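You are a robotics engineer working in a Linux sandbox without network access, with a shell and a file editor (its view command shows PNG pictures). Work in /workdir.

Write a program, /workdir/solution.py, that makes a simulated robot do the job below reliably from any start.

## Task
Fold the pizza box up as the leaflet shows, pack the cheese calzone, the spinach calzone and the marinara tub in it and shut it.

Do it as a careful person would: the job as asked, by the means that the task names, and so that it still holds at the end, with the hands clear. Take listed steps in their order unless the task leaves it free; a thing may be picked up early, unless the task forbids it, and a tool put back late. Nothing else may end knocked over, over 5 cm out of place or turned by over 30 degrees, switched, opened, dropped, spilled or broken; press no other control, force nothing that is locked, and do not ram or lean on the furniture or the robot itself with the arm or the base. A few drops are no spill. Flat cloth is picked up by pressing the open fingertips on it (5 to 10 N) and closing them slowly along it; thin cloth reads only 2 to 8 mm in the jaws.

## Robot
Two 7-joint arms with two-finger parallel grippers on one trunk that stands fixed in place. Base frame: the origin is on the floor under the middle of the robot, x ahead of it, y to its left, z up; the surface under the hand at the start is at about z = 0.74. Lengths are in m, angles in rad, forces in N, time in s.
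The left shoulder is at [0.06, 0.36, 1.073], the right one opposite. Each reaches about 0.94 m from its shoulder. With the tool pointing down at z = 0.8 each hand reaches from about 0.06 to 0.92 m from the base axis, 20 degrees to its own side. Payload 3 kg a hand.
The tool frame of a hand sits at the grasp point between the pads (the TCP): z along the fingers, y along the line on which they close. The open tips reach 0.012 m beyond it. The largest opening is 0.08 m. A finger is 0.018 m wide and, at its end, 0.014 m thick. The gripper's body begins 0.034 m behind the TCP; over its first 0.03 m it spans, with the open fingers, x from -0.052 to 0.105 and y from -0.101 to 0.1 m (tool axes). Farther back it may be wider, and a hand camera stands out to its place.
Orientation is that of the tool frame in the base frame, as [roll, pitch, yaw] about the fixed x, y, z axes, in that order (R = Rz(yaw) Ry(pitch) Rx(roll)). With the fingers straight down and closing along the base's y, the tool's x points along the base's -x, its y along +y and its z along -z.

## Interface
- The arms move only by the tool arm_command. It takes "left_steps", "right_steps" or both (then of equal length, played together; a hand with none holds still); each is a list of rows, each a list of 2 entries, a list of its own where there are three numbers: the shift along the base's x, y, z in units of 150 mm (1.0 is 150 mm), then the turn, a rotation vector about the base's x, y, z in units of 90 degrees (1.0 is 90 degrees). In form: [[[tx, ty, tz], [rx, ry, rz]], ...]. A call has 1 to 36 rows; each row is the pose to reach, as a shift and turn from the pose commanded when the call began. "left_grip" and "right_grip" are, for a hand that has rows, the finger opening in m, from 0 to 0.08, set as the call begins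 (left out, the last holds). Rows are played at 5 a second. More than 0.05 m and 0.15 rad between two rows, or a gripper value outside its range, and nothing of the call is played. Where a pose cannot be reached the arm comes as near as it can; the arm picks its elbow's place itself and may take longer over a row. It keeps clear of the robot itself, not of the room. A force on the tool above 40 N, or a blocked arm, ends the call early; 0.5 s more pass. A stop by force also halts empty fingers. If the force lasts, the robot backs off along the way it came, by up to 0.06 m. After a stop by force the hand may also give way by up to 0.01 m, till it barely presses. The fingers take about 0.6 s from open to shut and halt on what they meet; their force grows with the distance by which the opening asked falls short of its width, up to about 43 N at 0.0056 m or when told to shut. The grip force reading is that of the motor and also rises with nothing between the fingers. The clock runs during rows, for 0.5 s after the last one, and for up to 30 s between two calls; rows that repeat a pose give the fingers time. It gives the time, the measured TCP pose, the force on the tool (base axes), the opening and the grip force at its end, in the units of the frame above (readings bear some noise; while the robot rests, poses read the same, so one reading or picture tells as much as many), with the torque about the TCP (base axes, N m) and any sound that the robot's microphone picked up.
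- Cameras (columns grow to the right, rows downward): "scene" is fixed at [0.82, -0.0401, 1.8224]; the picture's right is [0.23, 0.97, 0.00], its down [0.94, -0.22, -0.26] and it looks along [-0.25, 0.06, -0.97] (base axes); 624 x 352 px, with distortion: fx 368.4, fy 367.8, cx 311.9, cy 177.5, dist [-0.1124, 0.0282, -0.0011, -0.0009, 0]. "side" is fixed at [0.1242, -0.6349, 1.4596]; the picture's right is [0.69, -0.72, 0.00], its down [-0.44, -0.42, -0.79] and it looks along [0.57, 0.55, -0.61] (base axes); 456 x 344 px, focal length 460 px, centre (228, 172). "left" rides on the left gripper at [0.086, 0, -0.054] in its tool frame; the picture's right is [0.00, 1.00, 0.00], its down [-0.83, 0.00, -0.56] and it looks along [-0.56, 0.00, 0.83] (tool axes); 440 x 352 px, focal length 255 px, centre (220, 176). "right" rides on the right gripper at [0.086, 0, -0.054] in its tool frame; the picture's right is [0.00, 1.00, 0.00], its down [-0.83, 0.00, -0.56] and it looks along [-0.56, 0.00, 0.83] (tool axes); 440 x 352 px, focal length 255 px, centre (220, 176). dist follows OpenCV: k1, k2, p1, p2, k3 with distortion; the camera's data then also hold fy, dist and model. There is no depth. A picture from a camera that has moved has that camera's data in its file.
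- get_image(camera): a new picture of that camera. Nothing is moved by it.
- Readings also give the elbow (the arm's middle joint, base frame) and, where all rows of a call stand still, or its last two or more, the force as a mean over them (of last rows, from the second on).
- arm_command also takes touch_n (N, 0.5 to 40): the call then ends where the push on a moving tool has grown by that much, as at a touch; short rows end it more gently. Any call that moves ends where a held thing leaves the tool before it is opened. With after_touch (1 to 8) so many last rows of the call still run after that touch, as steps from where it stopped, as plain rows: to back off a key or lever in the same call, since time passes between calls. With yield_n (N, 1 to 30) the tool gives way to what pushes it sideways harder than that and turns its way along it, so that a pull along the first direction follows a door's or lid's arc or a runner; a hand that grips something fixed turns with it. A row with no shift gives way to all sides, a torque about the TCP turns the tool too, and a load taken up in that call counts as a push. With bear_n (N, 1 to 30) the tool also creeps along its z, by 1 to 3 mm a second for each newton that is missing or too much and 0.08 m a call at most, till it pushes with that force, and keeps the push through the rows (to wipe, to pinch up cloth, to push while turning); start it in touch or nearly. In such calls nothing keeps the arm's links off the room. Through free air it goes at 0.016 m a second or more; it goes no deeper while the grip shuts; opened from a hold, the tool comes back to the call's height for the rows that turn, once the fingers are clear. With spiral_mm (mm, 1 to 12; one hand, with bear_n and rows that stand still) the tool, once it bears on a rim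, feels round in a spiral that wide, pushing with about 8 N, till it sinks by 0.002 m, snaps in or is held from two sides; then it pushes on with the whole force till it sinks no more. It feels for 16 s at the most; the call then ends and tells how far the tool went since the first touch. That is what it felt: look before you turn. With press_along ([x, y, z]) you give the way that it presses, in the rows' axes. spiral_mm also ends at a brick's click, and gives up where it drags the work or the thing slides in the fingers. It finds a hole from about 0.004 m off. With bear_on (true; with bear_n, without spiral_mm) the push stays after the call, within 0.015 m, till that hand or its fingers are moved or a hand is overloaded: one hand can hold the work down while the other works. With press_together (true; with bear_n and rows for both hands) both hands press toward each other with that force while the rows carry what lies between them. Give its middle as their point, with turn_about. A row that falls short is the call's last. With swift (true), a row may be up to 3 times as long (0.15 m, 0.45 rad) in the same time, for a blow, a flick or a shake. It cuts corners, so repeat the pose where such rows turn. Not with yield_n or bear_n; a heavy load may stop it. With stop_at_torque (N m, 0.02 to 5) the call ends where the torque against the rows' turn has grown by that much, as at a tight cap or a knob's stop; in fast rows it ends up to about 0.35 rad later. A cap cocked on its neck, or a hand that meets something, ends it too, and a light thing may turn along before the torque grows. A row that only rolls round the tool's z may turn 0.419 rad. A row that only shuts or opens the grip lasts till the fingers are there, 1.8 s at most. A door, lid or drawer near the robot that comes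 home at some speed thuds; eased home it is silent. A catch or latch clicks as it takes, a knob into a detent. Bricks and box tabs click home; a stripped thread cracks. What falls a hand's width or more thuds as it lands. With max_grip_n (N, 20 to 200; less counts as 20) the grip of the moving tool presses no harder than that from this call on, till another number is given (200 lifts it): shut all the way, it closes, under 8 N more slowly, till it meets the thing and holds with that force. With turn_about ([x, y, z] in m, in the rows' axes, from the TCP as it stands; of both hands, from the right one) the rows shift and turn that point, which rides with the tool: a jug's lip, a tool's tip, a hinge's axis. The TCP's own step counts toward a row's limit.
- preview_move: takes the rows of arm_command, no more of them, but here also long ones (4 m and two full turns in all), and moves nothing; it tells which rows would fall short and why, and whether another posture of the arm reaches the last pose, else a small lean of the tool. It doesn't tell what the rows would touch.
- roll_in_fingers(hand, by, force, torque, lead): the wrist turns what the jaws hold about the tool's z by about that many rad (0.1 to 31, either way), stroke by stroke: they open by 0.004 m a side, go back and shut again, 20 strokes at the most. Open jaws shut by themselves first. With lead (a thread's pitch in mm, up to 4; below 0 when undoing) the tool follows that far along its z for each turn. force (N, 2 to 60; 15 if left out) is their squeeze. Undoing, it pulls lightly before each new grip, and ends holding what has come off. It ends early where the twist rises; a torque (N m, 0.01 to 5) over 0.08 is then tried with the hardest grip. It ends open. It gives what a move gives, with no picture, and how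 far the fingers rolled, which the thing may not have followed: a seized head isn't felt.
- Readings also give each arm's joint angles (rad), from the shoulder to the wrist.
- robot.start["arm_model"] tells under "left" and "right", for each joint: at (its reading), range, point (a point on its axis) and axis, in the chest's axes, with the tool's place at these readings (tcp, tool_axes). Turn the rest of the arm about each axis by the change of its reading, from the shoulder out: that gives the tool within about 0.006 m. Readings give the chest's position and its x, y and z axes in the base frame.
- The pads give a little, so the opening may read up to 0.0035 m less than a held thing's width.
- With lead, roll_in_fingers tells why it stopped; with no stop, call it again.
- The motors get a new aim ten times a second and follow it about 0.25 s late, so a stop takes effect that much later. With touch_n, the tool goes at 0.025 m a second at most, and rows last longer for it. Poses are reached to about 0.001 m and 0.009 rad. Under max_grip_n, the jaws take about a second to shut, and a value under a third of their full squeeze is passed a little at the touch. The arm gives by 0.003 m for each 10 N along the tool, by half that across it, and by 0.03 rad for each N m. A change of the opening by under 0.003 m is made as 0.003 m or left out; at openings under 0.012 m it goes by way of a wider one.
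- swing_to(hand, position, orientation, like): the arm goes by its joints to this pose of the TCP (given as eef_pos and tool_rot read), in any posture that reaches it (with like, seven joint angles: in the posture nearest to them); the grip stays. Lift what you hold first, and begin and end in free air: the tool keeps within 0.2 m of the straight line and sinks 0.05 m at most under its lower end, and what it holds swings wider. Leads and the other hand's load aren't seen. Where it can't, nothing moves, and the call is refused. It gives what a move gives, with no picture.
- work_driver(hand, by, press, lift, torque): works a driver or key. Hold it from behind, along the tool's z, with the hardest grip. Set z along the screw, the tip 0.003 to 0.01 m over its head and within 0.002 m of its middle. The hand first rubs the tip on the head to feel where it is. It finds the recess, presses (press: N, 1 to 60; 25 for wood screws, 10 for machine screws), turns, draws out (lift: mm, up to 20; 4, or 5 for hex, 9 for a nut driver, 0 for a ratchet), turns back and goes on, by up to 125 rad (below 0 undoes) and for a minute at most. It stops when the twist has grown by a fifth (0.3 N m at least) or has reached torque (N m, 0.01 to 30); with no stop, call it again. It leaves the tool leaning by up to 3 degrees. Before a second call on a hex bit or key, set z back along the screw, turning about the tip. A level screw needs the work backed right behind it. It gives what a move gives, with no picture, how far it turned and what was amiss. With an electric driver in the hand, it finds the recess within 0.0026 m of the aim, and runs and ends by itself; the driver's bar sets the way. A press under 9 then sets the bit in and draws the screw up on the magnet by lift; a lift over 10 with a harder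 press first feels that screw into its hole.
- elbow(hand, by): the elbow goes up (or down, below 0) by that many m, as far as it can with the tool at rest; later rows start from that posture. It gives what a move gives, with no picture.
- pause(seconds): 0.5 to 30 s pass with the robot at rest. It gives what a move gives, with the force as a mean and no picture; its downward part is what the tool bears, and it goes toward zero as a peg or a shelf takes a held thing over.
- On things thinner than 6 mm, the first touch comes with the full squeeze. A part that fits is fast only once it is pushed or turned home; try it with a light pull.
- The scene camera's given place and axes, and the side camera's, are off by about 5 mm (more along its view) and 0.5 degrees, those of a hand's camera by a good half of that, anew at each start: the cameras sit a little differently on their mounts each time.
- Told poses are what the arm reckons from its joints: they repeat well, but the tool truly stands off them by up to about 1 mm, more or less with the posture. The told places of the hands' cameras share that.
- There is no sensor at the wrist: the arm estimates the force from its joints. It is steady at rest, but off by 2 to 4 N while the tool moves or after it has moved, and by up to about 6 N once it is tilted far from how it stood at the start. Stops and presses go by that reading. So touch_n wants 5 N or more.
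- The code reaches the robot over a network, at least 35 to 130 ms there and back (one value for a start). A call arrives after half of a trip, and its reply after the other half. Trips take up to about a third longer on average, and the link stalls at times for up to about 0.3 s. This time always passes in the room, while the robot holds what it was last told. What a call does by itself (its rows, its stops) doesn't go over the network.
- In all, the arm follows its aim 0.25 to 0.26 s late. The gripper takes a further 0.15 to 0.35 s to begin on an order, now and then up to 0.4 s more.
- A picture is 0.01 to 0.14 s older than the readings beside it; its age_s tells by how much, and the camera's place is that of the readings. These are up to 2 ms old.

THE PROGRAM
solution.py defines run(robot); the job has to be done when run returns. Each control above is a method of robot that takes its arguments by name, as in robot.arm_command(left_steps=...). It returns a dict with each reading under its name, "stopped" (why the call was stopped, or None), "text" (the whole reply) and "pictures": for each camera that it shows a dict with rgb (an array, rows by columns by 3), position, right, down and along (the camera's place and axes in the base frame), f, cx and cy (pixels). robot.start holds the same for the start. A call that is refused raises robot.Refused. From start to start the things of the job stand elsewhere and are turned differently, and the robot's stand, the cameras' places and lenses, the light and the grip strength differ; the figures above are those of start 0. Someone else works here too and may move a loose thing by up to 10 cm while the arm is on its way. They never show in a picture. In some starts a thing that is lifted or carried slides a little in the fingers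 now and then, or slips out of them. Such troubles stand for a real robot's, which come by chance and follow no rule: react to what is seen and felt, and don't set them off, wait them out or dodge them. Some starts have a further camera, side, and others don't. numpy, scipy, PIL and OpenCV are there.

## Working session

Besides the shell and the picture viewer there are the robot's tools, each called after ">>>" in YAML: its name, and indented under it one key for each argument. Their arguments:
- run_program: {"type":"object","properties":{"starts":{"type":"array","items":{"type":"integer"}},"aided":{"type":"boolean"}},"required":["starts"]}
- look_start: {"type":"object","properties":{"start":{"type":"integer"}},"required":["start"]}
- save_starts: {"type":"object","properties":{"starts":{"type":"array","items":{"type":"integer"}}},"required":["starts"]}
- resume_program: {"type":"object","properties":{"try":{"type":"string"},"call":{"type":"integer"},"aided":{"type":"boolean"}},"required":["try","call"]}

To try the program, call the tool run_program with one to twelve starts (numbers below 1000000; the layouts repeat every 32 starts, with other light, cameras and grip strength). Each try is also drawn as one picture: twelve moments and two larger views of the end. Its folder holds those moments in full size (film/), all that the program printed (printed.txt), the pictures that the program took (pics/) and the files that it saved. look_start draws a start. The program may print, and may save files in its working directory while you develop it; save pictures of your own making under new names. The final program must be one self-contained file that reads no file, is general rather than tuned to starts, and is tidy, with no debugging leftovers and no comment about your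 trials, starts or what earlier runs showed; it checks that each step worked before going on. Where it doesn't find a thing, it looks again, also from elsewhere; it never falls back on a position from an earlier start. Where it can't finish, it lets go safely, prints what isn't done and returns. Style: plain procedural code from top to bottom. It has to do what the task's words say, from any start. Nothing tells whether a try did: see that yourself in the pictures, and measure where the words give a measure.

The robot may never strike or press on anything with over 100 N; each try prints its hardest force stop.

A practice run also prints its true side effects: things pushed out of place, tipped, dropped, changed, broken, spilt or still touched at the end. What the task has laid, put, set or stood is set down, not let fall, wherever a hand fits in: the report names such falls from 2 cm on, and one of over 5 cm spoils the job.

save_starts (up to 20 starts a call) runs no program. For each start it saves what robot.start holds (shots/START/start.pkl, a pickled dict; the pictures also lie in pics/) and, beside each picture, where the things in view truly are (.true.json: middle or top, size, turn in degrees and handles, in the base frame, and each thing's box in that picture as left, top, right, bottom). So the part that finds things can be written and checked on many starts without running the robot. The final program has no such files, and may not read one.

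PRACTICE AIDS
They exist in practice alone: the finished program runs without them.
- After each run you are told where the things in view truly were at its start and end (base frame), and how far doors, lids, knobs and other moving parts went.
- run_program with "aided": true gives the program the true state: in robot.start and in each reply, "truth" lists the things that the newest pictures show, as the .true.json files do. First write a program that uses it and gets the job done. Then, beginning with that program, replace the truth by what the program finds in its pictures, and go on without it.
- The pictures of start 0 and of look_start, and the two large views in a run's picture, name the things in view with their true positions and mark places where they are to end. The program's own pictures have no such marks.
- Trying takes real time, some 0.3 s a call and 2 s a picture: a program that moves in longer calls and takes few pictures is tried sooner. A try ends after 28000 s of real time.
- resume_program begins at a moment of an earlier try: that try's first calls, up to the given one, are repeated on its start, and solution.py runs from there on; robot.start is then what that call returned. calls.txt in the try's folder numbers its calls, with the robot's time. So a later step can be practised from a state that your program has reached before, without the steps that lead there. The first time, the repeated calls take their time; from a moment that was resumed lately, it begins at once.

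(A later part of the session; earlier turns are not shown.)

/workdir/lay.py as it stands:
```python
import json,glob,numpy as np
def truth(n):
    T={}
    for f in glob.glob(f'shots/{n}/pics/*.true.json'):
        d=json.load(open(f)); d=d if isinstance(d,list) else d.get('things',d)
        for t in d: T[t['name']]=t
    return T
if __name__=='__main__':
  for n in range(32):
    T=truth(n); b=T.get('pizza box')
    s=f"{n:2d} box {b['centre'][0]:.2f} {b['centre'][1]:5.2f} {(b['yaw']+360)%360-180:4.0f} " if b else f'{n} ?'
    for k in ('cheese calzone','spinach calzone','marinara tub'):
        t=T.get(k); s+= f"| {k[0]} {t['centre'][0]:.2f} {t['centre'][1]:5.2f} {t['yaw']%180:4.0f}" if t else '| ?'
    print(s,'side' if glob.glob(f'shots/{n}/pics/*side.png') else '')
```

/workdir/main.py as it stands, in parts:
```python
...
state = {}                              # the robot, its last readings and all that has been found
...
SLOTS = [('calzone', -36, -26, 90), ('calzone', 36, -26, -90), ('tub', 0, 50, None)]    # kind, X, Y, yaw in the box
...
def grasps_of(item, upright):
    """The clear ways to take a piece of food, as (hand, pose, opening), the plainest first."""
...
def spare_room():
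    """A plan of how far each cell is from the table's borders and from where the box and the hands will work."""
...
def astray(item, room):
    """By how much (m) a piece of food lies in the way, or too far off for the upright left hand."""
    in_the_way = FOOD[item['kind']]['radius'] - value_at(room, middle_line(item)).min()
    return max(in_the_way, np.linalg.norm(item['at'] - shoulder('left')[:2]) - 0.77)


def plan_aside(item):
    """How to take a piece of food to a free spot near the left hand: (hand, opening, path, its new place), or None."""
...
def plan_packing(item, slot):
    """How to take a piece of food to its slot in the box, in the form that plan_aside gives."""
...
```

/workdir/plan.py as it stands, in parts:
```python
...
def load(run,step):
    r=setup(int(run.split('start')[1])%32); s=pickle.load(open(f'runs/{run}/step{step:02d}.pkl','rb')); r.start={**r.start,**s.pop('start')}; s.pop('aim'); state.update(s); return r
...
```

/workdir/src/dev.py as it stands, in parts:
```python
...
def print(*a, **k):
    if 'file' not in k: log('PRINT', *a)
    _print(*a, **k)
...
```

```bash
cd /workdir && ls runs/081_start122 runs/081_start122/looks | head -80; tail -60 runs/081_start122/log.txt | cut -c1-220
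```

```text
runs/081_start122:
calls.txt
film
film.png
log.txt
looks
pics
printed.txt
solution.py
step00.pkl
step01.pkl
step02.pkl
step03.pkl
step04.pkl
step05.pkl
step06.pkl
step07.pkl
step08.pkl
step09.pkl
step10.pkl
step11.pkl
step12.pkl

runs/081_start122/looks:
001.pkl
002.pkl
003.fit
003.pkl
004.pkl
005.pkl
006.fit
006.pkl
007.pkl
008.pkl
009.fit
009.pkl
010.pkl
011.pkl
012.fit
012.pkl
013.pkl
014.pkl
015.pkl
016.pkl
017.fit
017.pkl
018.pkl
019.fit
019.pkl
020.pkl
021.fit
021.pkl
022.pkl
023.fit
023.pkl
024.pkl
025.fit
025.pkl
026.pkl
027.fit
027.pkl
028.pkl
029.fit
029.pkl
030.pkl
031.fit
031.pkl
032.pkl
033.fit
033.pkl
034.pkl
035.fit
035.pkl
036.pkl
037.fit
037.pkl
038.pkl
039.fit
039.pkl
040.pkl
[556] travel:271<view:341 SW L(-119.7 -121.7 375.6) F(-0.4 0.6 -0.5) op79.8/0.0
FIT [62, 63] share 0.83 at (605.1 -1.3 -89.5) err (2.9 0.7 0.5) {'back wall': (29, 29.2)} TRUE {}
[559] travel:271<view:341 SW L(0.4 53.6 273.4) F(-0.0 -0.7 -0.4) op79.8/0.1
FOOD [62, 63, 64] False c(569.4 44.5)-12e(-10.6 10.5) c(707.3 201.3)152e(-2.7 -0.7)
[562] travel:271<view:341 SW L(-221.9 36.9 395.7) F(-1.4 -0.8 0.2) op79.8/0.0
FOOD [62, 63, 64, 65] True c(569.4 44.5)-12e(-10.6 10.5) c(711.4 203.3)150e(1.4 1.3) t(740.0 301.0)0e(0.0 2.0)
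[565] travel:271<hover_over:949 SW L(-203.8 108.4 219.9) F(-0.3 -1.4 -0.5) op79.8/0.1
[566] hover_over:950<carry:975  L(-203.7 107.9 92.1) F(-0.9 0.1 0.8) op79.8/0.0
PRINT Setback: the calzone cannot be reached
[569] withdraw:1545<attempt:1566  L(-203.9 107.7 91.9) F(-1.2 0.2 0.4) op79.8/0.0
[570] withdraw:1545<attempt:1566  R(597.2 -190.0 309.7) F(0.2 0.1 -0.7) op79.6/0.1
[571] withdraw:1548<attempt:1566  L(-203.8 107.5 171.7) F(-1.5 -1.1 -1.2) op79.8/0.0
[572] travel:267<park:285  L(-203.7 107.3 180.3) F(-1.0 -0.8 -0.5) op79.8/0.2
[573] travel:271<park:285 SW L(-502.7 -181.2 310.4) F(0.7 -1.1 0.4) op79.8/0.0
[574] travel:271<view:341 SW L(3.1 -104.4 397.5) F(-1.2 -0.1 -0.7) op79.8/0.1
[577] travel:271<view:341 SW L(-119.8 -122.2 375.8) F(0.3 -0.0 1.6) op79.8/0.1
FIT [67, 68] share 0.85 at (605.2 -1.7 -89.5) err (3.0 0.3 0.5) {'back wall': (29, 29.2)} TRUE {}
[580] travel:271<view:341 SW L(0.2 54.0 273.9) F(-2.2 -0.4 -1.4) op79.8/0.1
FOOD [67, 68, 69] False c(579.2 36.8)-0e(-0.8 2.8) c(707.0 201.2)152e(-3.0 -0.8)
[583] travel:271<view:341 SW L(-222.0 36.6 395.5) F(-1.8 0.5 -1.3) op79.8/0.1
FOOD [67, 68, 69, 70] True c(579.2 36.8)-0e(-0.8 2.8) c(710.3 203.8)151e(0.3 1.8) t(739.6 301.2)0e(-0.4 2.2)
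[586] travel:271<hover_over:949 SW L(-204.8 106.6 220.4) F(-1.0 -0.4 0.5) op79.8/0.1
[587] hover_over:950<carry:975  L(-204.6 107.3 91.1) F(-0.9 -0.5 0.9) op79.8/0.1
PRINT Setback: the calzone cannot be reached
[590] withdraw:1545<attempt:1566  L(-204.7 107.1 91.1) F(-1.0 -0.7 1.0) op79.8/0.0
[591] withdraw:1545<attempt:1566  R(597.2 -190.2 309.7) F(0.4 -1.8 -1.2) op79.6/0.1
[592] withdraw:1548<attempt:1566  L(-204.6 106.5 170.6) F(1.3 -0.0 0.0) op79.8/0.1
[593] travel:267<park:285  L(-204.6 107.1 179.9) F(-0.0 -0.1 -0.7) op79.8/0.1
[594] travel:271<park:285 SW L(-503.2 -180.9 310.0) F(0.4 -0.7 1.3) op79.8/0.0
[595] travel:271<view:341 SW L(3.0 -103.7 398.0) F(-2.3 -1.0 -0.8) op79.8/0.0
[598] travel:271<view:341 SW L(-120.2 -122.3 375.7) F(-0.8 -0.7 -0.6) op79.8/0.1
FIT [72, 73] share 0.84 at (605.3 -1.6 -89.6) err (3.1 0.4 0.4) {'back wall': (29, 29.2)} TRUE {}
[601] travel:271<view:341 SW L(0.1 53.5 273.3) F(-0.6 -0.1 0.2) op79.8/0.1
FOOD [72, 73, 74] False c(571.2 39.0)-6e(-8.8 5.0) c(708.3 201.0)152e(-1.7 -1.0)
[604] travel:271<view:341 SW L(-221.7 36.3 395.8) F(-0.6 -0.1 -0.7) op79.8/0.1
FOOD [72, 73, 74, 75] True c(571.2 39.0)-6e(-8.8 5.0) c(711.0 203.9)150e(1.0 1.9) t(740.0 301.0)0e(-0.0 2.0)
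[607] travel:271<hover_over:949 SW L(-205.0 106.8 219.8) F(-0.4 -1.0 0.3) op79.8/0.0
[608] hover_over:950<carry:975  L(-204.4 108.0 91.7) F(0.7 -0.5 0.5) op79.8/0.0
PRINT Setback: the calzone cannot be reached
[611] withdraw:1545<attempt:1566  L(-204.5 108.0 91.6) F(0.8 -0.6 0.3) op79.8/0.1
[612] withdraw:1545<attempt:1566  R(597.2 -190.0 309.9) F(1.0 -1.9 -1.3) op79.6/0.0
[613] withdraw:1548<attempt:1566  L(-204.6 107.3 171.8) F(0.1 -0.2 0.0) op79.8/0.0
[614] travel:267<park:285  L(-204.6 107.6 180.4) F(-0.5 0.2 -0.7) op79.8/0.1
[615] travel:271<park:285 SW L(-503.0 -182.0 309.8) F(-0.9 0.7 0.1) op79.8/0.1
[616] travel:271<view:341 SW L(3.1 -104.2 397.9) F(-1.0 -0.5 0.9) op79.8/0.1
[619] travel:271<view:341 SW L(-119.8 -121.9 376.1) F(0.9 0.6 0.1) op79.8/0.1
FIT [77, 78] share 0.84 at (605.2 -1.4 -89.5) err (3.0 0.6 0.5) {'back wall': (29, 29.2)} TRUE {}
[622] travel:271<view:341 SW L(0.4 53.2 273.5) F(-1.7 -0.8 1.1) op79.8/0.1
FOOD [77, 78, 79] False c(574.9 37.4)-3e(-5.1 3.4) c(707.8 201.0)152e(-2.2 -1.0)
[625] travel:271<view:341 SW L(-221.3 36.4 395.8) F(-1.3 -0.5 0.4) op79.8/0.0
FOOD [77, 78, 79, 80] True c(574.9 37.4)-3e(-5.1 3.4) c(710.8 203.7)150e(0.8 1.7) t(738.5 300.8)0e(-1.5 1.8)
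[628] travel:271<hover_over:949 SW L(-203.9 107.5 220.3) F(0.7 -0.1 0.6) op79.8/0.0
[629] hover_over:950<carry:975  L(-204.4 107.8 91.7) F(1.4 0.3 1.3) op79.8/0.1
PRINT Setback: the calzone cannot be reached
[632] withdraw:1545<attempt:1566  L(-204.4 107.6 91.4) F(1.1 0.5 0.8) op79.8/0.0
[633] withdraw:1545<attempt:1566  R(597.3 -190.2 309.8) F(0.9 -1.7 -0.3) op79.6/0.1
[634] withdraw:1548<attempt:1566  L(-204.3 107.0 170.6) F(0.6 0.7 -0.4) op79.8/0.0
[635] travel:267<park:285  L(-204.4 107.0 179.3) F(0.4 0.6 -0.5) op79.8/0.0
[636] travel:271<park:285 SW L(-502.8 -181.6 310.2) F(-1.4 0.1 -0.1) op79.8/0.1
PRINT Not done: pack the spinach calzone
```

```bash
cd /workdir && cat dry1.py; grep -n "STEP 12" -A45 runs/081_start122/log.txt | cut -c1-200; cat src/dev.py | head -120
```

```text
exec(open('dry.py').read().split("if __name__")[0])
from multiprocessing import Pool
def look_at_lid():
    state['folds'].update({'back wall':90,'lid':91 if state.get('flap') else 58}); return []
_tw=tuck_wings
def tuck_wings(): _tw(); x,y,w=state["box"]; state["box"]=x+0.018,y-0.004,w
_tf=tuck_flap
def tuck_flap(): _tf(); state['flap']=1
_play=play
def play(paths,*a,**k):
    state['clicks']=5; return _play(paths,*a,**k)
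def one(a):
    n,e=a; r=setup(n,e); state['flap']=0; out=[]; state['end']=0.5
    for i,(what,step) in list(enumerate(job()))[1:]:
        try: ok=step()
        except Exception as x: ok=repr(x)
        w={k:float(v) for k,v in r.warn.items() if v<0.12 or k[1]=='wrists'}
        if w or ok is not True: out.append((i,ok,w))
        r.warn={}
    return a,out
with Pool(4) as p:
    for n,out in p.imap(one,eval(sys.argv[1])):
        print(n)
        for o in out: print('   ',*o)
415:==== STEP 12 call 522 t=1286.9 cpu=65: pack the spinach calzone 
416-[523] travel:271<hover_over:949 SW L(-203.7 106.4 220.7) F(-0.0 -0.3 -0.1) op79.8/0.0
417-[524] hover_over:950<carry:975  L(-204.9 107.3 91.5) F(-1.7 0.4 1.0) op79.8/0.1
418-PRINT Setback: the calzone cannot be reached
419-[527] withdraw:1545<attempt:1566  L(-205.0 107.1 91.1) F(-1.6 0.4 0.4) op79.8/0.0
420-[528] withdraw:1545<attempt:1566  R(596.8 -189.6 309.8) F(-0.7 -1.7 -0.9) op59.6/0.0
421-[529] withdraw:1548<attempt:1566  L(-205.0 106.8 170.5) F(-0.6 -1.1 -0.6) op79.8/0.0
422-[530] travel:267<park:285  L(-205.0 106.6 179.9) F(0.2 -0.5 -0.1) op79.8/0.1
423-[531] travel:271<park:285 SW L(-503.3 -181.8 310.2) F(-0.4 1.3 0.1) op79.8/0.1
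424-[532] travel:271<view:341 SW L(3.1 -103.6 398.2) F(-2.2 -1.0 -0.1) op79.8/0.0
425-[535] travel:271<view:341 SW L(-119.8 -121.8 376.2) F(0.7 -1.8 -1.1) op79.8/0.1
426-FIT [57, 58] share 0.83 at (605.1 -1.5 -89.5) err (2.9 0.5 0.5) {'back wall': (29, 29.2)} TRUE {}
427-[538] travel:271<view:341 SW L(0.5 53.7 273.9) F(-1.1 0.4 1.2) op79.8/0.0
428-FOOD [57, 58, 59] False c(577.1 38.3)-2e(-2.9 4.3) c(707.4 200.7)152e(-2.6 -1.3)
429-[541] travel:271<view:341 SW L(-221.5 36.4 395.8) F(-2.0 0.5 0.5) op79.8/0.2
430-FOOD [57, 58, 59, 60] True c(577.1 38.3)-2e(-2.9 4.3) c(710.6 203.6)150e(0.6 1.6) t(738.5 300.8)0e(-1.5 1.8)
431-[544] travel:271<hover_over:949 SW L(-203.8 107.1 219.8) F(-0.5 1.0 1.1) op79.8/0.1
432-[545] hover_over:950<carry:975  L(-204.7 107.8 91.8) F(-0.5 -1.4 -0.2) op79.8/0.1
433-PRINT Setback: the calzone cannot be reached
434-[548] withdraw:1545<attempt:1566  L(-204.7 107.6 91.6) F(-0.8 -1.6 -0.4) op79.8/0.1
435-[549] withdraw:1545<attempt:1566  R(596.8 -190.1 309.7) F(0.2 -1.7 -1.3) op79.6/0.1
436-[550] withdraw:1548<attempt:1566  L(-204.7 107.6 171.7) F(0.2 -1.1 -0.7) op79.8/0.0
437-[551] travel:267<park:285  L(-204.6 107.5 180.1) F(-0.5 -0.4 1.0) op79.8/0.1
438-[552] travel:271<park:285 SW L(-503.3 -180.7 310.5) F(0.2 1.1 -0.1) op79.8/0.0
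439-[553] travel:271<view:341 SW L(2.7 -103.8 397.8) F(-1.2 1.4 0.2) op79.8/0.1
440-[556] travel:271<view:341 SW L(-119.7 -121.7 375.6) F(-0.4 0.6 -0.5) op79.8/0.0
441-FIT [62, 63] share 0.83 at (605.1 -1.3 -89.5) err (2.9 0.7 0.5) {'back wall': (29, 29.2)} TRUE {}
442-[559] travel:271<view:341 SW L(0.4 53.6 273.4) F(-0.0 -0.7 -0.4) op79.8/0.1
443-FOOD [62, 63, 64] False c(569.4 44.5)-12e(-10.6 10.5) c(707.3 201.3)152e(-2.7 -0.7)
444-[562] travel:271<view:341 SW L(-221.9 36.9 395.7) F(-1.4 -0.8 0.2) op79.8/0.0
445-FOOD [62, 63, 64, 65] True c(569.4 44.5)-12e(-10.6 10.5) c(711.4 203.3)150e(1.4 1.3) t(740.0 301.0)0e(0.0 2.0)
446-[565] travel:271<hover_over:949 SW L(-203.8 108.4 219.9) F(-0.3 -1.4 -0.5) op79.8/0.1
447-[566] hover_over:950<carry:975  L(-203.7 107.9 92.1) F(-0.9 0.1 0.8) op79.8/0.0
448-PRINT Setback: the calzone cannot be reached
449-[569] withdraw:1545<attempt:1566  L(-203.9 107.7 91.9) F(-1.2 0.2 0.4) op79.8/0.0
450-[570] withdraw:1545<attempt:1566  R(597.2 -190.0 309.7) F(0.2 0.1 -0.7) op79.6/0.1
451-[571] withdraw:1548<attempt:1566  L(-203.8 107.5 171.7) F(-1.5 -1.1 -1.2) op79.8/0.0
452-[572] travel:267<park:285  L(-203.7 107.3 180.3) F(-1.0 -0.8 -0.5) op79.8/0.2
453-[573] travel:271<park:285 SW L(-502.7 -181.2 310.4) F(0.7 -1.1 0.4) op79.8/0.0
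454-[574] travel:271<view:341 SW L(3.1 -104.4 397.5) F(-1.2 -0.1 -0.7) op79.8/0.1
455-[577] travel:271<view:341 SW L(-119.8 -122.2 375.8) F(0.3 -0.0 1.6) op79.8/0.1
456-FIT [67, 68] share 0.85 at (605.2 -1.7 -89.5) err (3.0 0.3 0.5) {'back wall': (29, 29.2)} TRUE {}
457-[580] travel:271<view:341 SW L(0.2 54.0 273.9) F(-2.2 -0.4 -1.4) op79.8/0.1
458-FOOD [67, 68, 69] False c(579.2 36.8)-0e(-0.8 2.8) c(707.0 201.2)152e(-3.0 -0.8)
459-[583] travel:271<view:341 SW L(-222.0 36.6 395.5) F(-1.8 0.5 -1.3) op79.8/0.1
460-FOOD [67, 68, 69, 70] True c(579.2 36.8)-0e(-0.8 2.8) c(710.3 203.8)151e(0.3 1.8) t(739.6 301.2)0e(-0.4 2.2)


# ================= DEV OVERLAY =================
import pickle, os, time, traceback, inspect
np.set_printoptions(precision=1, suppress=True, linewidth=200)
DEV = dict(n=0, T={}, looks=0)
def log(*a): print(*a, file=open('log.txt', 'a'))
def fmt(v): return '(' + ' '.join('%.1f' % x for x in v) + ')'
class Spy:
    def __init__(s, r): s.r = r; s.start = r.start; s.Refused = r.Refused
    def __getattr__(s, name):
        def call(**kw):
            where = [f.function + ':' + str(f.lineno) for f in inspect.stack(0)[1:9] if f.function not in ('play', 'move', 'grip', 'wait', '<lambda>', '<listcomp>', 'call')][:2]
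            try: r = getattr(s.r, name)(**kw)
            except s.r.Refused as e:
                DEV['n'] += 1; log(f"[{DEV['n']}] REFUSED {name} {where} {e}"); raise
            DEV['n'] += 1
            if name == 'get_image':
                DEV['now'] = {t['name']: t for t in r.get('truth', [])}; DEV['T'].update(DEV['now'])
            else:
                DEV['last'] = r
            extra = [l for l in r['text'].split('\n') if l and not l.startswith(('t:', 'left_', 'right_', 'chest', 'stops so far', 'left joints', 'right joints'))]
            if name in ('arm_command', 'swing_to'):
                x, y, yaw = state.get('box', (0, 0, 0)); Q = yawed(yaw); out = []
                for h in HANDS:
                    if h + '_steps' in kw or kw.get('hand') == h or np.linalg.norm(r[h + '_contact_force']) > 6:
                        out.append(f"{h[0].upper()}{fmt((np.array(r[h + '_eef_pos']) - (x, y, TABLE_Z)) @ Q * 1000)} F{fmt(np.array(r[h + '_contact_force']) @ Q)} op{r[h + '_opening'] * 1000:.1f}/{r[h + '_finger_force']}")
                log(f"[{DEV['n']}]", '<'.join(where), 'SW' if name == 'swing_to' else '', *out, *[e[:130] for e in extra if name != 'swing_to' or r['stopped']])
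            if name == 'arm_command' and any(w.split(':')[0] in PROBE for w in where[:1]): probe()
            return r
        return call
def probe():
    r = state['robot'].get_image(camera=PROBECAM); f = {k[10:]: t['now'] for k, t in DEV['now'].items() if 'now' in t}; t = tbox(); b = state['box']
    old = DEV.setdefault('probed', {}); log('   ->', {k: v for k, v in f.items() if abs(v - old.get(k, 0)) > 0.9}, fmt((*((np.subtract(t[:2], b[:2])) @ yawed(b[2])[:2, :2] * 1000), wrap(t[2] - b[2]))))
    old.update({k: v for k, v in f.items() if abs(v - old.get(k, 0)) > 0.9})
def tbox():
    b = DEV['T'].get('pizza box'); return b and (*(np.array(b['centre'][:2]) + 0.0018 * yawed(b['yaw'])[:2, 1]), wrap(b['yaw'] + 180))
def tfolds(): return {k[10:]: t['now'] for k, t in DEV['T'].items() if 'now' in t and k.startswith('pizza box ')}
_snap, _accept, _gather, _fit_box, _print = snap, accept_box, gather_food, fit_box, print
def snap(hand):
    p = _snap(hand); DEV['looks'] += 1; p['id'] = DEV['looks']
    os.makedirs('looks', exist_ok=True)
    q = {k: v for k, v in p.items() if k not in ('rgb', 'pale', 'free')}
    q.update(rgb=p['rgb'].astype(np.uint8), tool=measured(hand), width=opening(hand), T=dict(DEV['T']), now=list(DEV.get('now', [])), step=DEV.get('step'), call=DEV['n'],
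             by=[f.function for f in inspect.stack(0)[1:6]], state={k: pickle.loads(pickle.dumps(state.get(k))) for k in ('box', 'folds', 'mount', 'edge', 'end', 'food')})
    pickle.dump(q, open(f"looks/{p['id']:03d}.pkl", 'wb')); return p
def fit_box(pictures, measure, span, spin, shape=None):
    pickle.dump(dict(ids=[p['id'] for p in pictures], measure=dict(measure), span=span, spin=spin), open(f"looks/{pictures[-1]['id']:03d}.fit", 'wb'))
    g, sh = _fit_box(pictures, measure, span, spin, shape); t, f = tbox(), tfolds()
    log(f"FIT {[p['id'] for p in pictures]} share {sh:.2f} at {fmt((g['x'], g['y'], g['yaw']))}", 'err ' + fmt((g['x'] - t[0] * 1000, g['y'] - t[1] * 1000, wrap(g['yaw'] - t[2]))) if t else '',
        {m: (round(float(g[m])), f.get(m)) for m in measure}, 'TRUE', {k: v for k, v in f.items() if abs(v - state['folds'][k]) > 4 and k not in measure})
    if USE_TRUTH and t and span < 200 and 'edge' in state:
        g.update({m: f.get(m, g[m]) for m in measure}, x=t[0] * 1000, y=t[1] * 1000, yaw=t[2]); sh = 1
    return g, sh
def gather_food(pictures):
    ok = _gather(pictures); out = []
    for it in state['food']:
        c = [t for k, t in DEV['T'].items() if it['kind'] in k]
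        out.append(it['kind'][0] + fmt(it['at'] * 1000) + f"{it['yaw']:.0f}" + ('e' + fmt(min(((it['at'] - t['centre'][:2]) * 1000 for t in c), key=np.linalg.norm)) if c else ''))
    if pictures: log('FOOD', [p['id'] for p in pictures], ok, *out)
    return ok
def print(*a, **k):
    if 'file' not in k: log('PRINT', *a)
    _print(*a, **k)
def run(robot):
    spy = Spy(robot)
    state.update(robot=spy, reply=robot.start, clicks=0, load=None, mount={hand: np.zeros(6) for hand in HANDS}, folds={panel[0]: 0 for panel in PANELS[1:]})
    state['aim'] = {hand: measured(hand) for hand in HANDS}
    first = 0
    if RESUME:
        RESUME[0] = RESUME[0] if isinstance(RESUME[0], str) else min(RESUME[0], key=lambda d: abs(pickle.load(open(f'/workdir/runs/{d}/step{RESUME[1]:02d}.pkl', 'rb'))['t'] - robot.start['t']))
        saved = pickle.load(open(f'/workdir/runs/{RESUME[0]}/step{RESUME[1]:02d}.pkl', 'rb')); first = RESUME[2] if len(RESUME) > 2 else RESUME[1]
        spy.start = saved.pop('start'); DEV['n'] = saved.pop('n'); saved.pop('t', 0); state.update(saved)
    steps = job()
    try:
        if EXP: exec(open('/workdir/' + EXP).read(), globals())
        for index, (what, step) in enumerate(steps):
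            if index < first: continue
            if index > LAST: return
            wait(0.5); DEV['step'] = index
            pickle.dump({**{k: v for k, v in state.items() if k not in ('robot', 'reply')}, 'n': DEV['n'], 't': state['reply']['t'], 'start': {k: v for k, v in spy.start.items() if k != 'pictures'}}, open(f'step{index:02d}.pkl', 'wb'))
            log(f"==== STEP {index} call {DEV['n']} t={state['reply']['t']} cpu={time.process_time():.0f}: {what}", f"edge {state['edge']:.4f} end {state['end']:.3f} mount {state['mount']}" if index == 1 else '')
            if not step():
                print('Not done: ' + what); return
        withdraw(); print('The box is folded, packed and shut.')
    except Exception:
        log(traceback.format_exc()); raise
```

```bash
cd /workdir && cat src/a_base.py
```

```text
"""Fold a pizza box from its flat blank, pack two calzones and a tub of sauce in it and shut it.

A pose is a pair (position, axes) in the base frame, in metres. Places on the box are given in
millimetres in the box's own frame: its origin lies under the middle of the box's floor, Y points
to the front wall and Z up. Angles are in degrees.
"""
import itertools

import cv2
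import numpy as np
from scipy.spatial.transform import Rotation

HANDS = ('left', 'right')
OTHER = {'left': 'right', 'right': 'left'}
SIDE_OF = {'left': -1, 'right': 1}      # the side of the box (sign of X) on which each hand works
NAME_OF = {-1: 'right', 1: 'left'}      # those sides as seen from the front of the box
TABLE_Z = 0.74
DOWN = np.diag([-1.0, 1.0, -1.0])       # fingers down, camera toward the robot
CAMERA_AT = np.array([0.086, 0.0, -0.054])
CAMERA_TILT = 34.0
SET_TIME = 35                           # seconds for which a fold is held so that its crease sets
TRIES = 3

state = {}                              # the robot, its last readings and all that has been found


class Setback(Exception):
    """A step did not go as it should."""


# ---------------------------------------------------------------- geometry

def vec(*values):
    return np.array(values, float)


def unit(v):
    return np.asarray(v, float) / np.linalg.norm(v)


def cos_sin(angle):
    return np.cos(np.radians(angle)), np.sin(np.radians(angle))


def turn(axis, angle):
    """Rotation matrix about an axis."""
    x, y, z = unit(axis)
    c, s = cos_sin(angle)
    cross = np.array([[0, -z, y], [z, 0, -x], [-y, x, 0]])
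    return np.eye(3) + s * cross + (1 - c) * cross @ cross


def yawed(angle):
    return turn((0, 0, 1), angle)


def wrap(angle):
    return (angle + 180) % 360 - 180


def rotation_between(start, end):
    return Rotation.from_matrix(end @ start.T).as_rotvec()


def roll_pitch_yaw(axes):
    yaw = np.arctan2(axes[1, 0], axes[0, 0])
    rest = yawed(-np.degrees(yaw)) @ axes
    return [float(np.arctan2(-rest[1, 2], rest[1, 1])), float(np.arctan2(-rest[2, 0], rest[0, 0])), float(yaw)]


def tool_axes(fingers, closing):
    """Tool axes with the fingers pointing one way and closing along another."""
    z = unit(fingers)
    y = unit(closing - z * np.dot(closing, z))
    return np.column_stack([np.cross(y, z), y, z])


def leaning(lean, camera):
    """Fingers down and closing along X; the camera is toward Y (1) or -Y (-1), the hand leans that way."""
    c, s = cos_sin(lean)
    return tool_axes((0, -camera * s, -c), vec(camera, 0, 0))


def box_point(point):
    x, y, yaw = state['box']
    return vec(x, y, TABLE_Z) + yawed(yaw) @ np.asarray(point, float) / 1000


def on_box(point, axes):
    return box_point(point), yawed(state['box'][2]) @ axes


def turned_about(pose, point, axis, angle):
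    """The pose turned about a line that is given in the box's frame."""
    centre, rotation = box_point(point), turn(yawed(state['box'][2]) @ axis, angle)
    return centre + rotation @ (pose[0] - centre), rotation @ pose[1]


def raised(pose, mm):
    return pose[0] + vec(0, 0, mm / 1000), pose[1]


def backed(pose, mm):
    return pose[0] - pose[1][:, 2] * mm / 1000, pose[1]


def sweep(start, end, step):
    """Values from just after start to end, no farther apart than step."""
    count = int(np.ceil(np.max(np.abs(np.subtract(end, start))) / step))
    return np.linspace(start, end, max(count, 1) + 1)[1:]


# ---------------------------------------------------------------- arm kinematics

def arm_at(hand, joints):
    """Tool pose, and a point and the axis of each joint, for these joint angles."""
    start = state['robot'].start
    model = start['arm_model'][hand]
    place, axes = np.array(start['chest position']), np.array(start['chest axes']).T
    points, directions = [], []
    for angle, zero, point, axis in zip(joints, model['at'], np.array(model['point']), model['axis']):
        points.append(place + axes @ point)
        directions.append(axes @ unit(axis))
        axes = axes @ turn(axis, np.degrees(angle - zero))
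        place = points[-1] - axes @ point
    tool = place + axes @ model['tcp'], axes @ np.array(model['tool_axes']).T
    return tool, np.array(points), np.array(directions)


def shoulder(hand):
    return arm_at(hand, np.zeros(7))[1][0]


def solve_arm(hand, pose, joints):
    """Joint angles for a pose, found from the given ones, and their least room to a limit (rad).

    The room is below zero where the pose is missed."""
    low, high = np.array(state['robot'].start['arm_model'][hand]['range']).T
    for _ in range(80):
        tool, points, directions = arm_at(hand, joints)
        miss = np.r_[pose[0] - tool[0], 0.3 * rotation_between(tool[1], pose[1])]
        jacobian = np.vstack([np.cross(directions, tool[0] - points).T, 0.3 * directions.T])
        inverse = jacobian.T @ np.linalg.inv(jacobian @ jacobian.T + 1e-4 * np.eye(6))
        change = inverse @ miss
        change *= min(1, 0.3 / (np.abs(change).max() + 1e-9))
        off_middle = (2 * joints - low - high) / (high - low)
        change -= (np.eye(7) - inverse @ jacobian) @ (0.1 * off_middle ** 3)
        joints, before = np.clip(joints + change, low, high), joints
        if np.abs(joints - before).max() < 3e-3:
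            break
    if np.linalg.norm(miss) > 0.002:
        return joints, -np.linalg.norm(miss)
    return joints, np.minimum(joints - low, high - joints).min()


def posture(hand, pose):
    """The elbow-up posture that reaches a pose best, as solve_arm gives it."""
    seeds = [vec(0.2, 0.1, 0.1, 2.0, 0.0, 1.1, roll) for roll in (-2.8, -0.8, 1.2)]
    return max((solve_arm(hand, pose, seed) for seed in seeds), key=lambda found: found[1])


def can_follow(hand, poses):
    """Whether the arm can pass through the poses with room to spare in every joint."""
    joints, room = posture(hand, poses[0])
    for pose in poses[1:]:
        if room < 0.12:
            break
        joints, room = solve_arm(hand, pose, joints)
    return room >= 0.12


# ---------------------------------------------------------------- moving

def measured(hand):
    reply = state['reply']
    return np.array(reply[hand + '_eef_pos']), Rotation.from_euler('xyz', reply[hand + '_tool_rot']).as_matrix()


def aim(hand):
    return state['aim'][hand]


def opening(hand):
    return state['reply'][hand + '_opening'] * 1000


def rows_through(paths, step, twist):
    """Split the hands' paths into equally many poses, at most step (m) and twist (rad) apart."""
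    rows = {hand: [] for hand in paths}
    last = {hand: aim(hand) for hand in paths}
    for index in range(max(len(path) for path in paths.values())):
        goal = {hand: path[min(index, len(path) - 1)] for hand, path in paths.items()}
        moves = {hand: (goal[hand][0] - last[hand][0], rotation_between(last[hand][1], goal[hand][1]))
                 for hand in paths}
        longest = max(max(np.linalg.norm(shift) / step, np.linalg.norm(spin) / twist) for shift, spin in moves.values())
        for hand, (shift, spin) in moves.items():
            for part in sweep(0, 1, 1 / max(longest, 1)):
                axes = Rotation.from_rotvec(part * spin).as_matrix() @ last[hand][1]
                rows[hand].append((last[hand][0] + part * shift, axes))
        last = goal
    return rows


def play(paths, step=0.04, twist=0.14, may_stop=False, **options):
    """Take one hand or both through their poses. Returns whether the move was stopped on its way."""
    rows = rows_through(paths, step, twist)
    for first in range(0, len(next(iter(rows.values()))), 36):
        for hand in paths:
            place, axes = aim(hand)
            options[hand + '_steps'] = [
                [((row[0] - place) / 0.15).tolist(), (rotation_between(axes, row[1]) / (np.pi / 2)).tolist()]
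                for row in rows[hand][first:first + 36]]
        reply = state['reply'] = state['robot'].arm_command(**options)
        state['clicks'] += sum(line.count('click') for line in reply['text'].splitlines() if line.startswith('heard'))
        short = [hand for hand in paths if hand + ' hand out of reach' in reply['text']]
        for hand in HANDS:
            if reply['stopped'] or hand in short:
                state['aim'][hand] = measured(hand)
            elif hand in paths:
                state['aim'][hand] = rows[hand][first:first + 36][-1]
        if reply['stopped']:
            if may_stop or 'touch_n' in options:
                return True
            raise Setback(reply['stopped'])
        if short and not may_stop:
            raise Setback(f'the {short[0]} hand fell short')
    return False


def move(hand, *poses, width=None, **options):
    """Take one hand through poses; width is the opening (mm) to set on the way."""
    if width is not None:
        options[hand + '_grip'] = width / 1000
    return play({hand: list(poses)}, **options)


def grip(hand, width, rows=3, **options):
    move(hand, *[aim(hand)] * rows, width=width, may_stop=True, **options)


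def pinch(hand, what, thickness=3):
    """Shut the fingers on card and make sure that it is between them."""
    grip(hand, 0, rows=4)
    still_pinched(hand, what, thickness)


def still_pinched(hand, what, thickness=3):
    if not 0.5 * thickness < opening(hand) < thickness + 3:
        raise Setback(f'the {what} is not in the fingers')


def lift_off(hand, mm):
    """Rise from a press, during which the arm has crept on from its aim, and take the aim anew."""
    move(hand, raised(aim(hand), mm), may_stop=True)
    state['aim'][hand] = measured(hand)


def wait(seconds):
    for start in np.arange(0, seconds, 30):
        state['reply'] = state['robot'].pause(seconds=float(min(30, seconds - start)))


def travel(hand, pose, then=None):
    """Swing through free air to a pose, rising first if the hand is low; the posture suits the pose that comes then."""
    low = (TABLE_Z + 0.18 - aim(hand)[0][2]) * 1000
    if low > 5:
        move(hand, raised(aim(hand), low), may_stop=True)
    joints, _ = solve_arm(hand, pose, posture(hand, then or pose)[0])
    goal = dict(hand=hand, position=pose[0].tolist(), orientation=roll_pitch_yaw(pose[1]), like=joints.tolist())
    try:
        reply = state['reply'] = state['robot'].swing_to(**goal)
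    except state['robot'].Refused:
        move(hand, raised(aim(hand), 20), may_stop=True)
        reply = state['reply'] = state['robot'].swing_to(**goal)
    for each in HANDS if reply['stopped'] else [hand]:
        state['aim'][each] = measured(each)
    if reply['stopped']:
        raise Setback(reply['stopped'])


def park(hand):
    """Put a hand out of the way, high and to its own side."""
    place = vec(0.42, 0.5, 1.05) if hand == 'left' else vec(0.42, -0.6, 1.05)
    if np.linalg.norm(aim(hand)[0] - place) > 0.02:
        travel(hand, (place, yawed(60 * SIDE_OF[hand]) @ DOWN))
```

```bash
cd /workdir && cat src/d_look.py; cat src/g_run.py; cat dry.py | head -60
```

```text
# ---------------------------------------------------------------- looking around

FOOD_VIEWS = [('left', (0.60, 0.22), 0.48, 0, 2), ('left', (0.76, 0.14), 0.45, 0, 18),
              ('right', (0.72, -0.15), 0.48, 0, 14), ('left', (0.62, 0.05), 0.42, -60, 12),
              ('left', (0.72, 0.32), 0.40, 0, 14), ('right', (0.60, -0.10), 0.42, 50, 12)]


def table_view(hand, spot, distance, heading, slant):
    return view(hand, vec(*spot, TABLE_Z), distance, heading, slant)


def accept_box(guess, measure=()):
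    state['box'] = guess['x'] / 1000, guess['y'] / 1000, wrap(guess['yaw'])
    state['folds'].update({name: guess[name] for name in measure})


def locate_box(hand, folds=None, shapes=({},)):
    """Find the box again and read the angles of some folds; each is given with the angle that it should have.

    shapes lists the ways in which the box may stand, each as the angles that differ from the known ones."""
    measure = dict(folds or {})
    if state['folds']['back wall'] > 15:        # the raised back wall sags under the lid, so it is read every time
        measure.setdefault('back wall', round(state['folds']['back wall']))
    sideways = 70 * SIDE_OF[hand]
    if 'back wall' in measure:
        target = (0, -110, 60) if state['folds']['lid'] < 30 else (0, -20, 80)
        distance, views = 0.42, ((sideways / 3, 8), (sideways * 1.2, 30))
    else:
        target, distance, views = (0, 0, 20), 0.34, ((0, 22), (sideways, 18))
    for farther in (0, 0.1):
        pictures = [view(hand, box_point(target), distance + farther, heading, slant) for heading, slant in views]
        fits = [(*fit_box(pictures, measure, 120 + 1000 * farther, 45, shape), shape) for shape in shapes]
        guess, share, shape = max(fits, key=lambda fit: agreement(pictures, fit[0]))
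        if share > 0.55:
            accept_box(guess, [*measure, *shape])
            return pictures
    raise Setback('the box is not to be seen')


def look_at_lid():
    """Find the box again, whether its lid is shut, is held ajar by its wings or has sprung open."""
    locate_box('left', {'back wall': 90, 'lid': 90}, [
        {'back wall': back, 'lid': lid, 'lid flap': flap, **both('lid wing', wings), **both('back ear', 88)}
        for back, lid, flap, wings in ((90, 91, 88, 88), (90, 58, 60, 87), (50, 35, 65, 62), (25, 5, 60, 58))])


def calibrate_cameras():
    """Find how each hand's camera sits on its mount, from three views of the flat blank."""
    x, y, yaw = state['box']
    guess = {'x': x * 1000, 'y': y * 1000, 'yaw': yaw}
    for hand in HANDS:
        side = SIDE_OF[hand]
        pictures = [view(hand, vec(min(x, 0.64), max(y, -0.2) - side * beside, TABLE_Z), distance, side * heading, slant)
                    for beside, distance, heading, slant in ((0.03, 0.42, 0, 8), (0.0, 0.30, 80, 20), (0.08, 0.30, -50, 12))]
        guess, share = fit_box(pictures, (), 120, 30)
        offsets = {(hand, k): state['mount'][hand][k] for k in range(6)}
        spreads = {'x': 20, 'y': 20, 'yaw': 5, **{(hand, k): 4 if k < 3 else 0.4 for k in range(6)}}
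        guess, share = fit_outline(pictures, {**guess, **offsets}, spreads)
        if share < 0.7:
            raise Setback('the views of the blank do not agree')
        state['mount'][hand] = vec(*[guess[name] for name in offsets])
        accept_box(guess)


def gather_food(pictures):
    """List the food in these pictures, each thing from the picture taken most nearly above it."""
    food = []
    for item in sorted((item for picture in pictures for item in find_food(picture)), key=lambda item: item['range']):
        alike = sum(other['kind'] == item['kind'] for other in food)
        if alike < FOOD[item['kind']]['count'] and all(np.linalg.norm(item['at'] - other['at']) > 0.035 for other in food):
            food.append(item)
    state['food'] = food
    return len(food) == sum(kind['count'] for kind in FOOD.values())


def find_all_food(pictures=()):
    """Look from one place after another till all the food has been seen."""
    pictures = list(pictures)
    for place in FOOD_VIEWS:
        if gather_food(pictures):
            return
        pictures.append(table_view(*place))
    if not gather_food(pictures):
        raise Setback('not all of the food is to be seen')


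def look_at_table():
    """Find the box and the food again. The tray is looked into from straight above, where its walls hide nothing."""
    pictures = locate_box('left')
    if is_tray():
        pictures.append(view('left', box_point((0, 0, 0)), 0.36, 0, 0))
    find_all_food(pictures)


def survey():
    """Find the blank, the table's borders, the leaflet and the food."""
    pictures = [table_view(*place) for place in FOOD_VIEWS[:3]]
    state['box'] = 0.65, -0.15, 0
    guess, share = fit_box(pictures, (), 240, 180)
    if share < 0.4:
        guess, share = fit_box([table_view('right', (0.6, y), 0.5, 0, 4) for y in (-0.35, -0.1)], (), 300, 180)
    if share < 0.4:
        raise Setback('the blank is not to be seen')
    accept_box(guess)
    calibrate_cameras()
    edge, end = table_borders(pictures[0])
    if edge is None:
        edge, end = table_borders(table_view('left', (0.52, 0.25), 0.5, 0, 0))
    if edge is None:
        raise Setback("the table's edge is not to be seen")
    state['edge'], state['end'] = edge, end
    state['leaflet'] = leaflet_heights(pictures[1:])
    find_all_food(pictures)


# ---------------------------------------------------------------- the job

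def withdraw():
    """Set down what is carried, let go of the box and take both hands out of the way."""
    hand, state['load'] = state['load'], None
    if hand and holds_food(hand):
        move(hand, raised(aim(hand), (TABLE_Z + 0.02 - aim(hand)[0][2]) * 1000), touch_n=7)
    for hand in HANDS:
        grip(hand, min(80, opening(hand) + (20 if opening(hand) > 1 else 0)), max_grip_n=200)
    for hand in HANDS:
        if aim(hand)[0][2] < TABLE_Z + 0.22:
            move(hand, backed(aim(hand), 80), may_stop=True)
    for hand in HANDS * 2:
        try:
            park(hand)
        except (Setback, state['robot'].Refused) as trouble:
            print(f'The {hand} hand is not yet out of the way: {trouble}')


def attempt(action, look_again=None, tries=TRIES):
    """Do an action; after a setback let go, look again and repeat it. Returns whether it got done."""
    for count in range(tries):
        try:
            if count and look_again:
                look_again()
            action()
            return True
        except (Setback, state['robot'].Refused) as trouble:
            print(f'Setback: {trouble}')
            withdraw()
    return False


def fold(action, hand, results, also=None, slack=14):
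    """Make a fold and see that it stays. results gives the angles at which the creases should then rest,
    to within slack; also gives those of other creases that move along."""
    def look():
        locate_box(hand, results)

    def unfinished():
        return [name for name, angle in results.items() if state['folds'][name] < angle - slack]

    def fold_and_look():
        if unfinished():
            action()
            state['folds'].update(results)
        state['folds'].update(also or {})
        look()
        if unfinished():
            raise Setback(f'the {unfinished()[0]} has not stayed folded')

    return attempt(fold_and_look, look)


def wings_are_in():
    return state['folds']['back wall'] > 78 and state['folds']['back wall'] + state['folds']['lid'] > 135


def lower_lid():
    """Bring the lid down till its wings are inside the tray, and see that they hold it there."""
    if not wings_are_in():
        tuck_wings()
        state['folds'].update({'back wall': 90, 'lid': 58})
        look_at_lid()
    if not wings_are_in():
        raise Setback('the wings have not stayed in the tray')


def shut_lid():
    """Tuck in the flap and see that the lid stays down, which it only does with the flap inside."""
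    def is_shut():
        return wings_are_in() and state['folds']['back wall'] + state['folds']['lid'] > 175

    lower_lid()
    if not is_shut():
        tuck_flap()
        look_at_lid()
    if not is_shut():
        raise Setback('the lid has not stayed shut')


def job():
    """The steps of the job in their order, each as what it does and a function that tells whether it got done."""
    def ears(hand):
        return lambda: fold(lambda: fold_ears(hand), hand, {ear_name(SIDE_OF[hand], end): 54 for end in (-1, 1)})

    def packing(count):
        return lambda: attempt(lambda: pack(SLOTS[:count]), look_at_table, 6)

    tray = {'wall top': 89, 'inner wall': 90, **both('front ear', 90), **both('back ear', 55)}
    return [
        ('find the blank and the food', lambda: attempt(survey)),
        ('move the food out of the way', lambda: attempt(clear_work_place, look_at_table, 8)),
        ('fold up the right side', lambda: fold(fold_right_side, 'left', {'right side': 57})),
        ('fold up the left side', lambda: fold(fold_left_side, 'right', {'left side': 57})),
        ('fold in the left ears', ears('right')),
        ('fold in the right ears', ears('left')),
        ('fold up the front wall', lambda: fold(raise_front_wall, 'left', {'front wall': 55}, {
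            'wall top': 6, 'inner wall': 2, **both('front ear', 66), **both('side', 55)}, 6)),
        ('roll the front wall over', lambda: fold(roll_front_wall, 'left', {'front wall': 90, **both('side', 89)}, tray)),
        ('raise the back wall and fold the flap', lambda: fold(
            raise_lid, 'left', {'back wall': 35, 'lid flap': 60}, both('back ear', 84))),
        ('fold in the wings', lambda: fold(fold_wings, 'left', both('lid wing', 55))),
        ('find the food again', lambda: attempt(look_at_table)),
        ('pack the cheese calzone', packing(1)),
        ('pack the spinach calzone', packing(2)),
        ('pack the marinara tub', packing(3)),
        ('tuck the wings into the box', lambda: attempt(lower_lid, look_at_lid)),
        ('tuck the flap in and shut the lid', lambda: attempt(shut_lid, look_at_lid)),
    ]


def run(robot):
    state.update(robot=robot, reply=robot.start, clicks=0, load=None, mount={hand: np.zeros(6) for hand in HANDS},
                 folds={panel[0]: 0 for panel in PANELS[1:]})
    state['aim'] = {hand: measured(hand) for hand in HANDS}
    steps = job()
    for index, (_, step) in enumerate(steps):
        if not step():
            print('Not done: ' + '; '.join(what for what, _ in steps[index:]) + '.')
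            return
    withdraw()
    print('The box is folded, packed and shut.')
import sys,pickle,time
exec(open('main.py').read())
from lay import truth
np.set_printoptions(precision=2,suppress=True,linewidth=160)
import inspect
class Fake:
    class Refused(Exception): pass
    def __init__(s,n):
        s.start=pickle.load(open(f'shots/{n}/start.pkl','rb')); s.q={h:np.array(s.start[h+'_joint angles']) for h in HANDS}; s.w={h:.08 for h in HANDS}; s.calls=0; s.warn={}
    def rep(s,stop=None):
        s.calls+=1; r=dict(stopped=stop,text='')
        for h in HANDS:
            p,R=s.p[h]; r[h+'_eef_pos']=p; r[h+'_tool_rot']=Rotation.from_matrix(R).as_euler('xyz'); r[h+'_opening']=s.w[h]; r[h+'_finger_force']=6
        return r
    def chk(s,h,room):
        w=[f.function+':'+str(f.lineno) for f in inspect.stack(0)[2:9] if f.function not in('play','move','grip','<listcomp>','travel','view','approach')][0]
        if room<0.15: s.warn[w,h]=min(s.warn.get((w,h),9),round(room,3))
        d=np.linalg.norm(backed(s.p['left'],207)[0]-backed(s.p['right'],207)[0])
        if d<0.19: s.warn[w,'wrists']=min(s.warn.get((w,'wrists'),9),round(d,3))
    def arm_command(s,**k):
        base=dict(s.p)
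        for h in HANDS:
            if h+'_grip' in k: assert 0<=k[h+'_grip']<=0.08; s.w[h]=k[h+'_grip']
        for i in range(len(k.get('left_steps') or k['right_steps'])):
            for h in HANDS:
                if h+'_steps' in k:
                    t,r=k[h+'_steps'][i]; new=(base[h][0]+np.array(t)*.15,Rotation.from_rotvec(np.array(r)*np.pi/2).as_matrix()@base[h][1])
                    assert np.linalg.norm(new[0]-s.p[h][0])<0.05 and np.linalg.norm(rotation_between(new[1],s.p[h][1]))<0.15
                    s.p[h]=new; s.q[h],room=solve_arm(h,new,s.q[h]); s.chk(h,room)
        return s.rep('touch' if k.get('touch_n')==6 else None)
    def swing_to(s,hand,position,orientation,like):
        s.p[hand]=np.array(position),Rotation.from_euler('xyz',orientation).as_matrix(); s.q[hand],room=solve_arm(hand,s.p[hand],np.array(like)); s.chk(hand,room); return s.rep()
    def pause(s,seconds): return s.rep()
EDGE={**{n:0.5 for n in (3,5,10,11,12,15,19,21,22,26)},20:0.55}
def setup(n,edge=None):
    r=Fake(n); state.update(robot=r,reply=r.start,clicks=0,load=None,mount={h:np.zeros(6) for h in HANDS},folds={p[0]:0 for p in PANELS[1:]})
    state['aim']={h:measured(h) for h in HANDS}; r.p=dict(state['aim']); T=truth(n); b=T['pizza box']
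    state.update(box=(b['centre'][0],b['centre'][1],wrap(b['yaw']+180)),edge=edge or EDGE.get(n,.45),end=0.35,leaflet=np.zeros(PLAN.shape[:2]))
    state['food']=[dict(kind=k.split()[1],at=np.array(T[k]['centre'][:2]),yaw=(T[k]['yaw']+180)*('cal' in k)) for k in ('cheese calzone','spinach calzone','marinara tub')]
    return r
def snap(h): return None
def find_food(p): return [dict(i) for i in state['food']]
def gather_food(p): return len(p)>1
def fit_box(p,m,a,b,sh=None): x,y,w=state['box']; return dict(x=x*1000,y=y*1000,yaw=w,**state['folds']),1
def fit_outline(p,g,s): return g,1
def still_pinched(*a): pass
def agreement(*a): return 0
if __name__=='__main__':
  for n,e in ((27,.45),(21,.5)):
    r=setup(n,e); t=time.time()
    for v in FOOD_VIEWS: table_view(*v)
    calibrate_cameras()
    for what,step in job()[1:]:
        ok=step()
        if r.warn or not ok: print(n,what,ok,r.warn); r.warn={}
    print(n,r.calls,time.time()-t)
```

```bash
cd /workdir && cat > t20.py <<'EOF'
import pickle, numpy as np, time, types
import main as M
from main import *
S=pickle.load(open('runs/081_start122/step12.pkl','rb'))
start=S.pop('start'); state.update(S); state['robot']=types.SimpleNamespace(start=start)
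print(state['box'],state['edge'],state['end'],[(i['kind'],i['at'],i['yaw']) for i in state['food']])
it=[i for i in state['food'] if i['kind']=='calzone' and i['at'][1]>0.15][0]
for dx,dy,dw in [(0,0,0),(-2,-2,1),(-3,-2,2),(2,2,-1),(0,-3,0),(-3,0,0)]:
    j=dict(it,at=it['at']+np.array([dx,dy])/1000,yaw=it['yaw']+dw)
    keep=dict(it); it.update(j)
    t=time.time(); g=grasps_of(it,True); p=plan_packing(it,SLOTS[1]); a=plan_aside(it)
    print(it['at'],it['yaw'],len(g),len(grasps_of(it,False)),p is not None,a and (a[0],a[1],a[3]['at'],a[3]['yaw']),astray(it,spare_room()),time.time()-t)
    it.update(keep)
EOF
python3 t20.py
```

```text
(np.float64(0.6051657496199656), np.float64(-0.0016896038027698897), np.float64(-89.57015697123735)) 0.5029607610626562 0.3996484057996053 [('calzone', array([0.574355  , 0.03787077]), np.float64(-4.0681549864305815)), ('calzone', array([0.7103345 , 0.20342239]), np.float64(150.7618549941765)), ('tub', array([0.73998877, 0.30099439]), 0.0)]
[0.7103345  0.20342239] 150.7618549941765 4 152 True ('left', 78, array([0.62 , 0.285]), np.float64(150.7618549941765)) -0.039000005 3.42679762840271
[0.7083345  0.20142239] 151.7618549941765 0 128 False ('left', 78, array([0.62 , 0.285]), np.float64(151.7618549941765)) -0.037 3.318410634994507
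[0.7073345  0.20142239] 152.7618549941765 0 121 False ('left', 78, array([0.62 , 0.285]), np.float64(152.7618549941765)) -0.037 1.9627091884613037
[0.7123345  0.20542239] 149.7618549941765 4 175 True ('left', 78, array([0.62 , 0.285]), np.float64(149.7618549941765)) -0.039000005 2.8963069915771484
[0.7103345  0.20042239] 150.7618549941765 0 121 False ('left', 78, array([0.62 , 0.285]), np.float64(150.7618549941765)) -0.035000004 3.3846817016601562
[0.7073345  0.20342239] 150.7618549941765 4 149 True ('left', 78, array([0.62 , 0.285]), np.float64(150.7618549941765)) -0.039000005 3.1432011127471924
```

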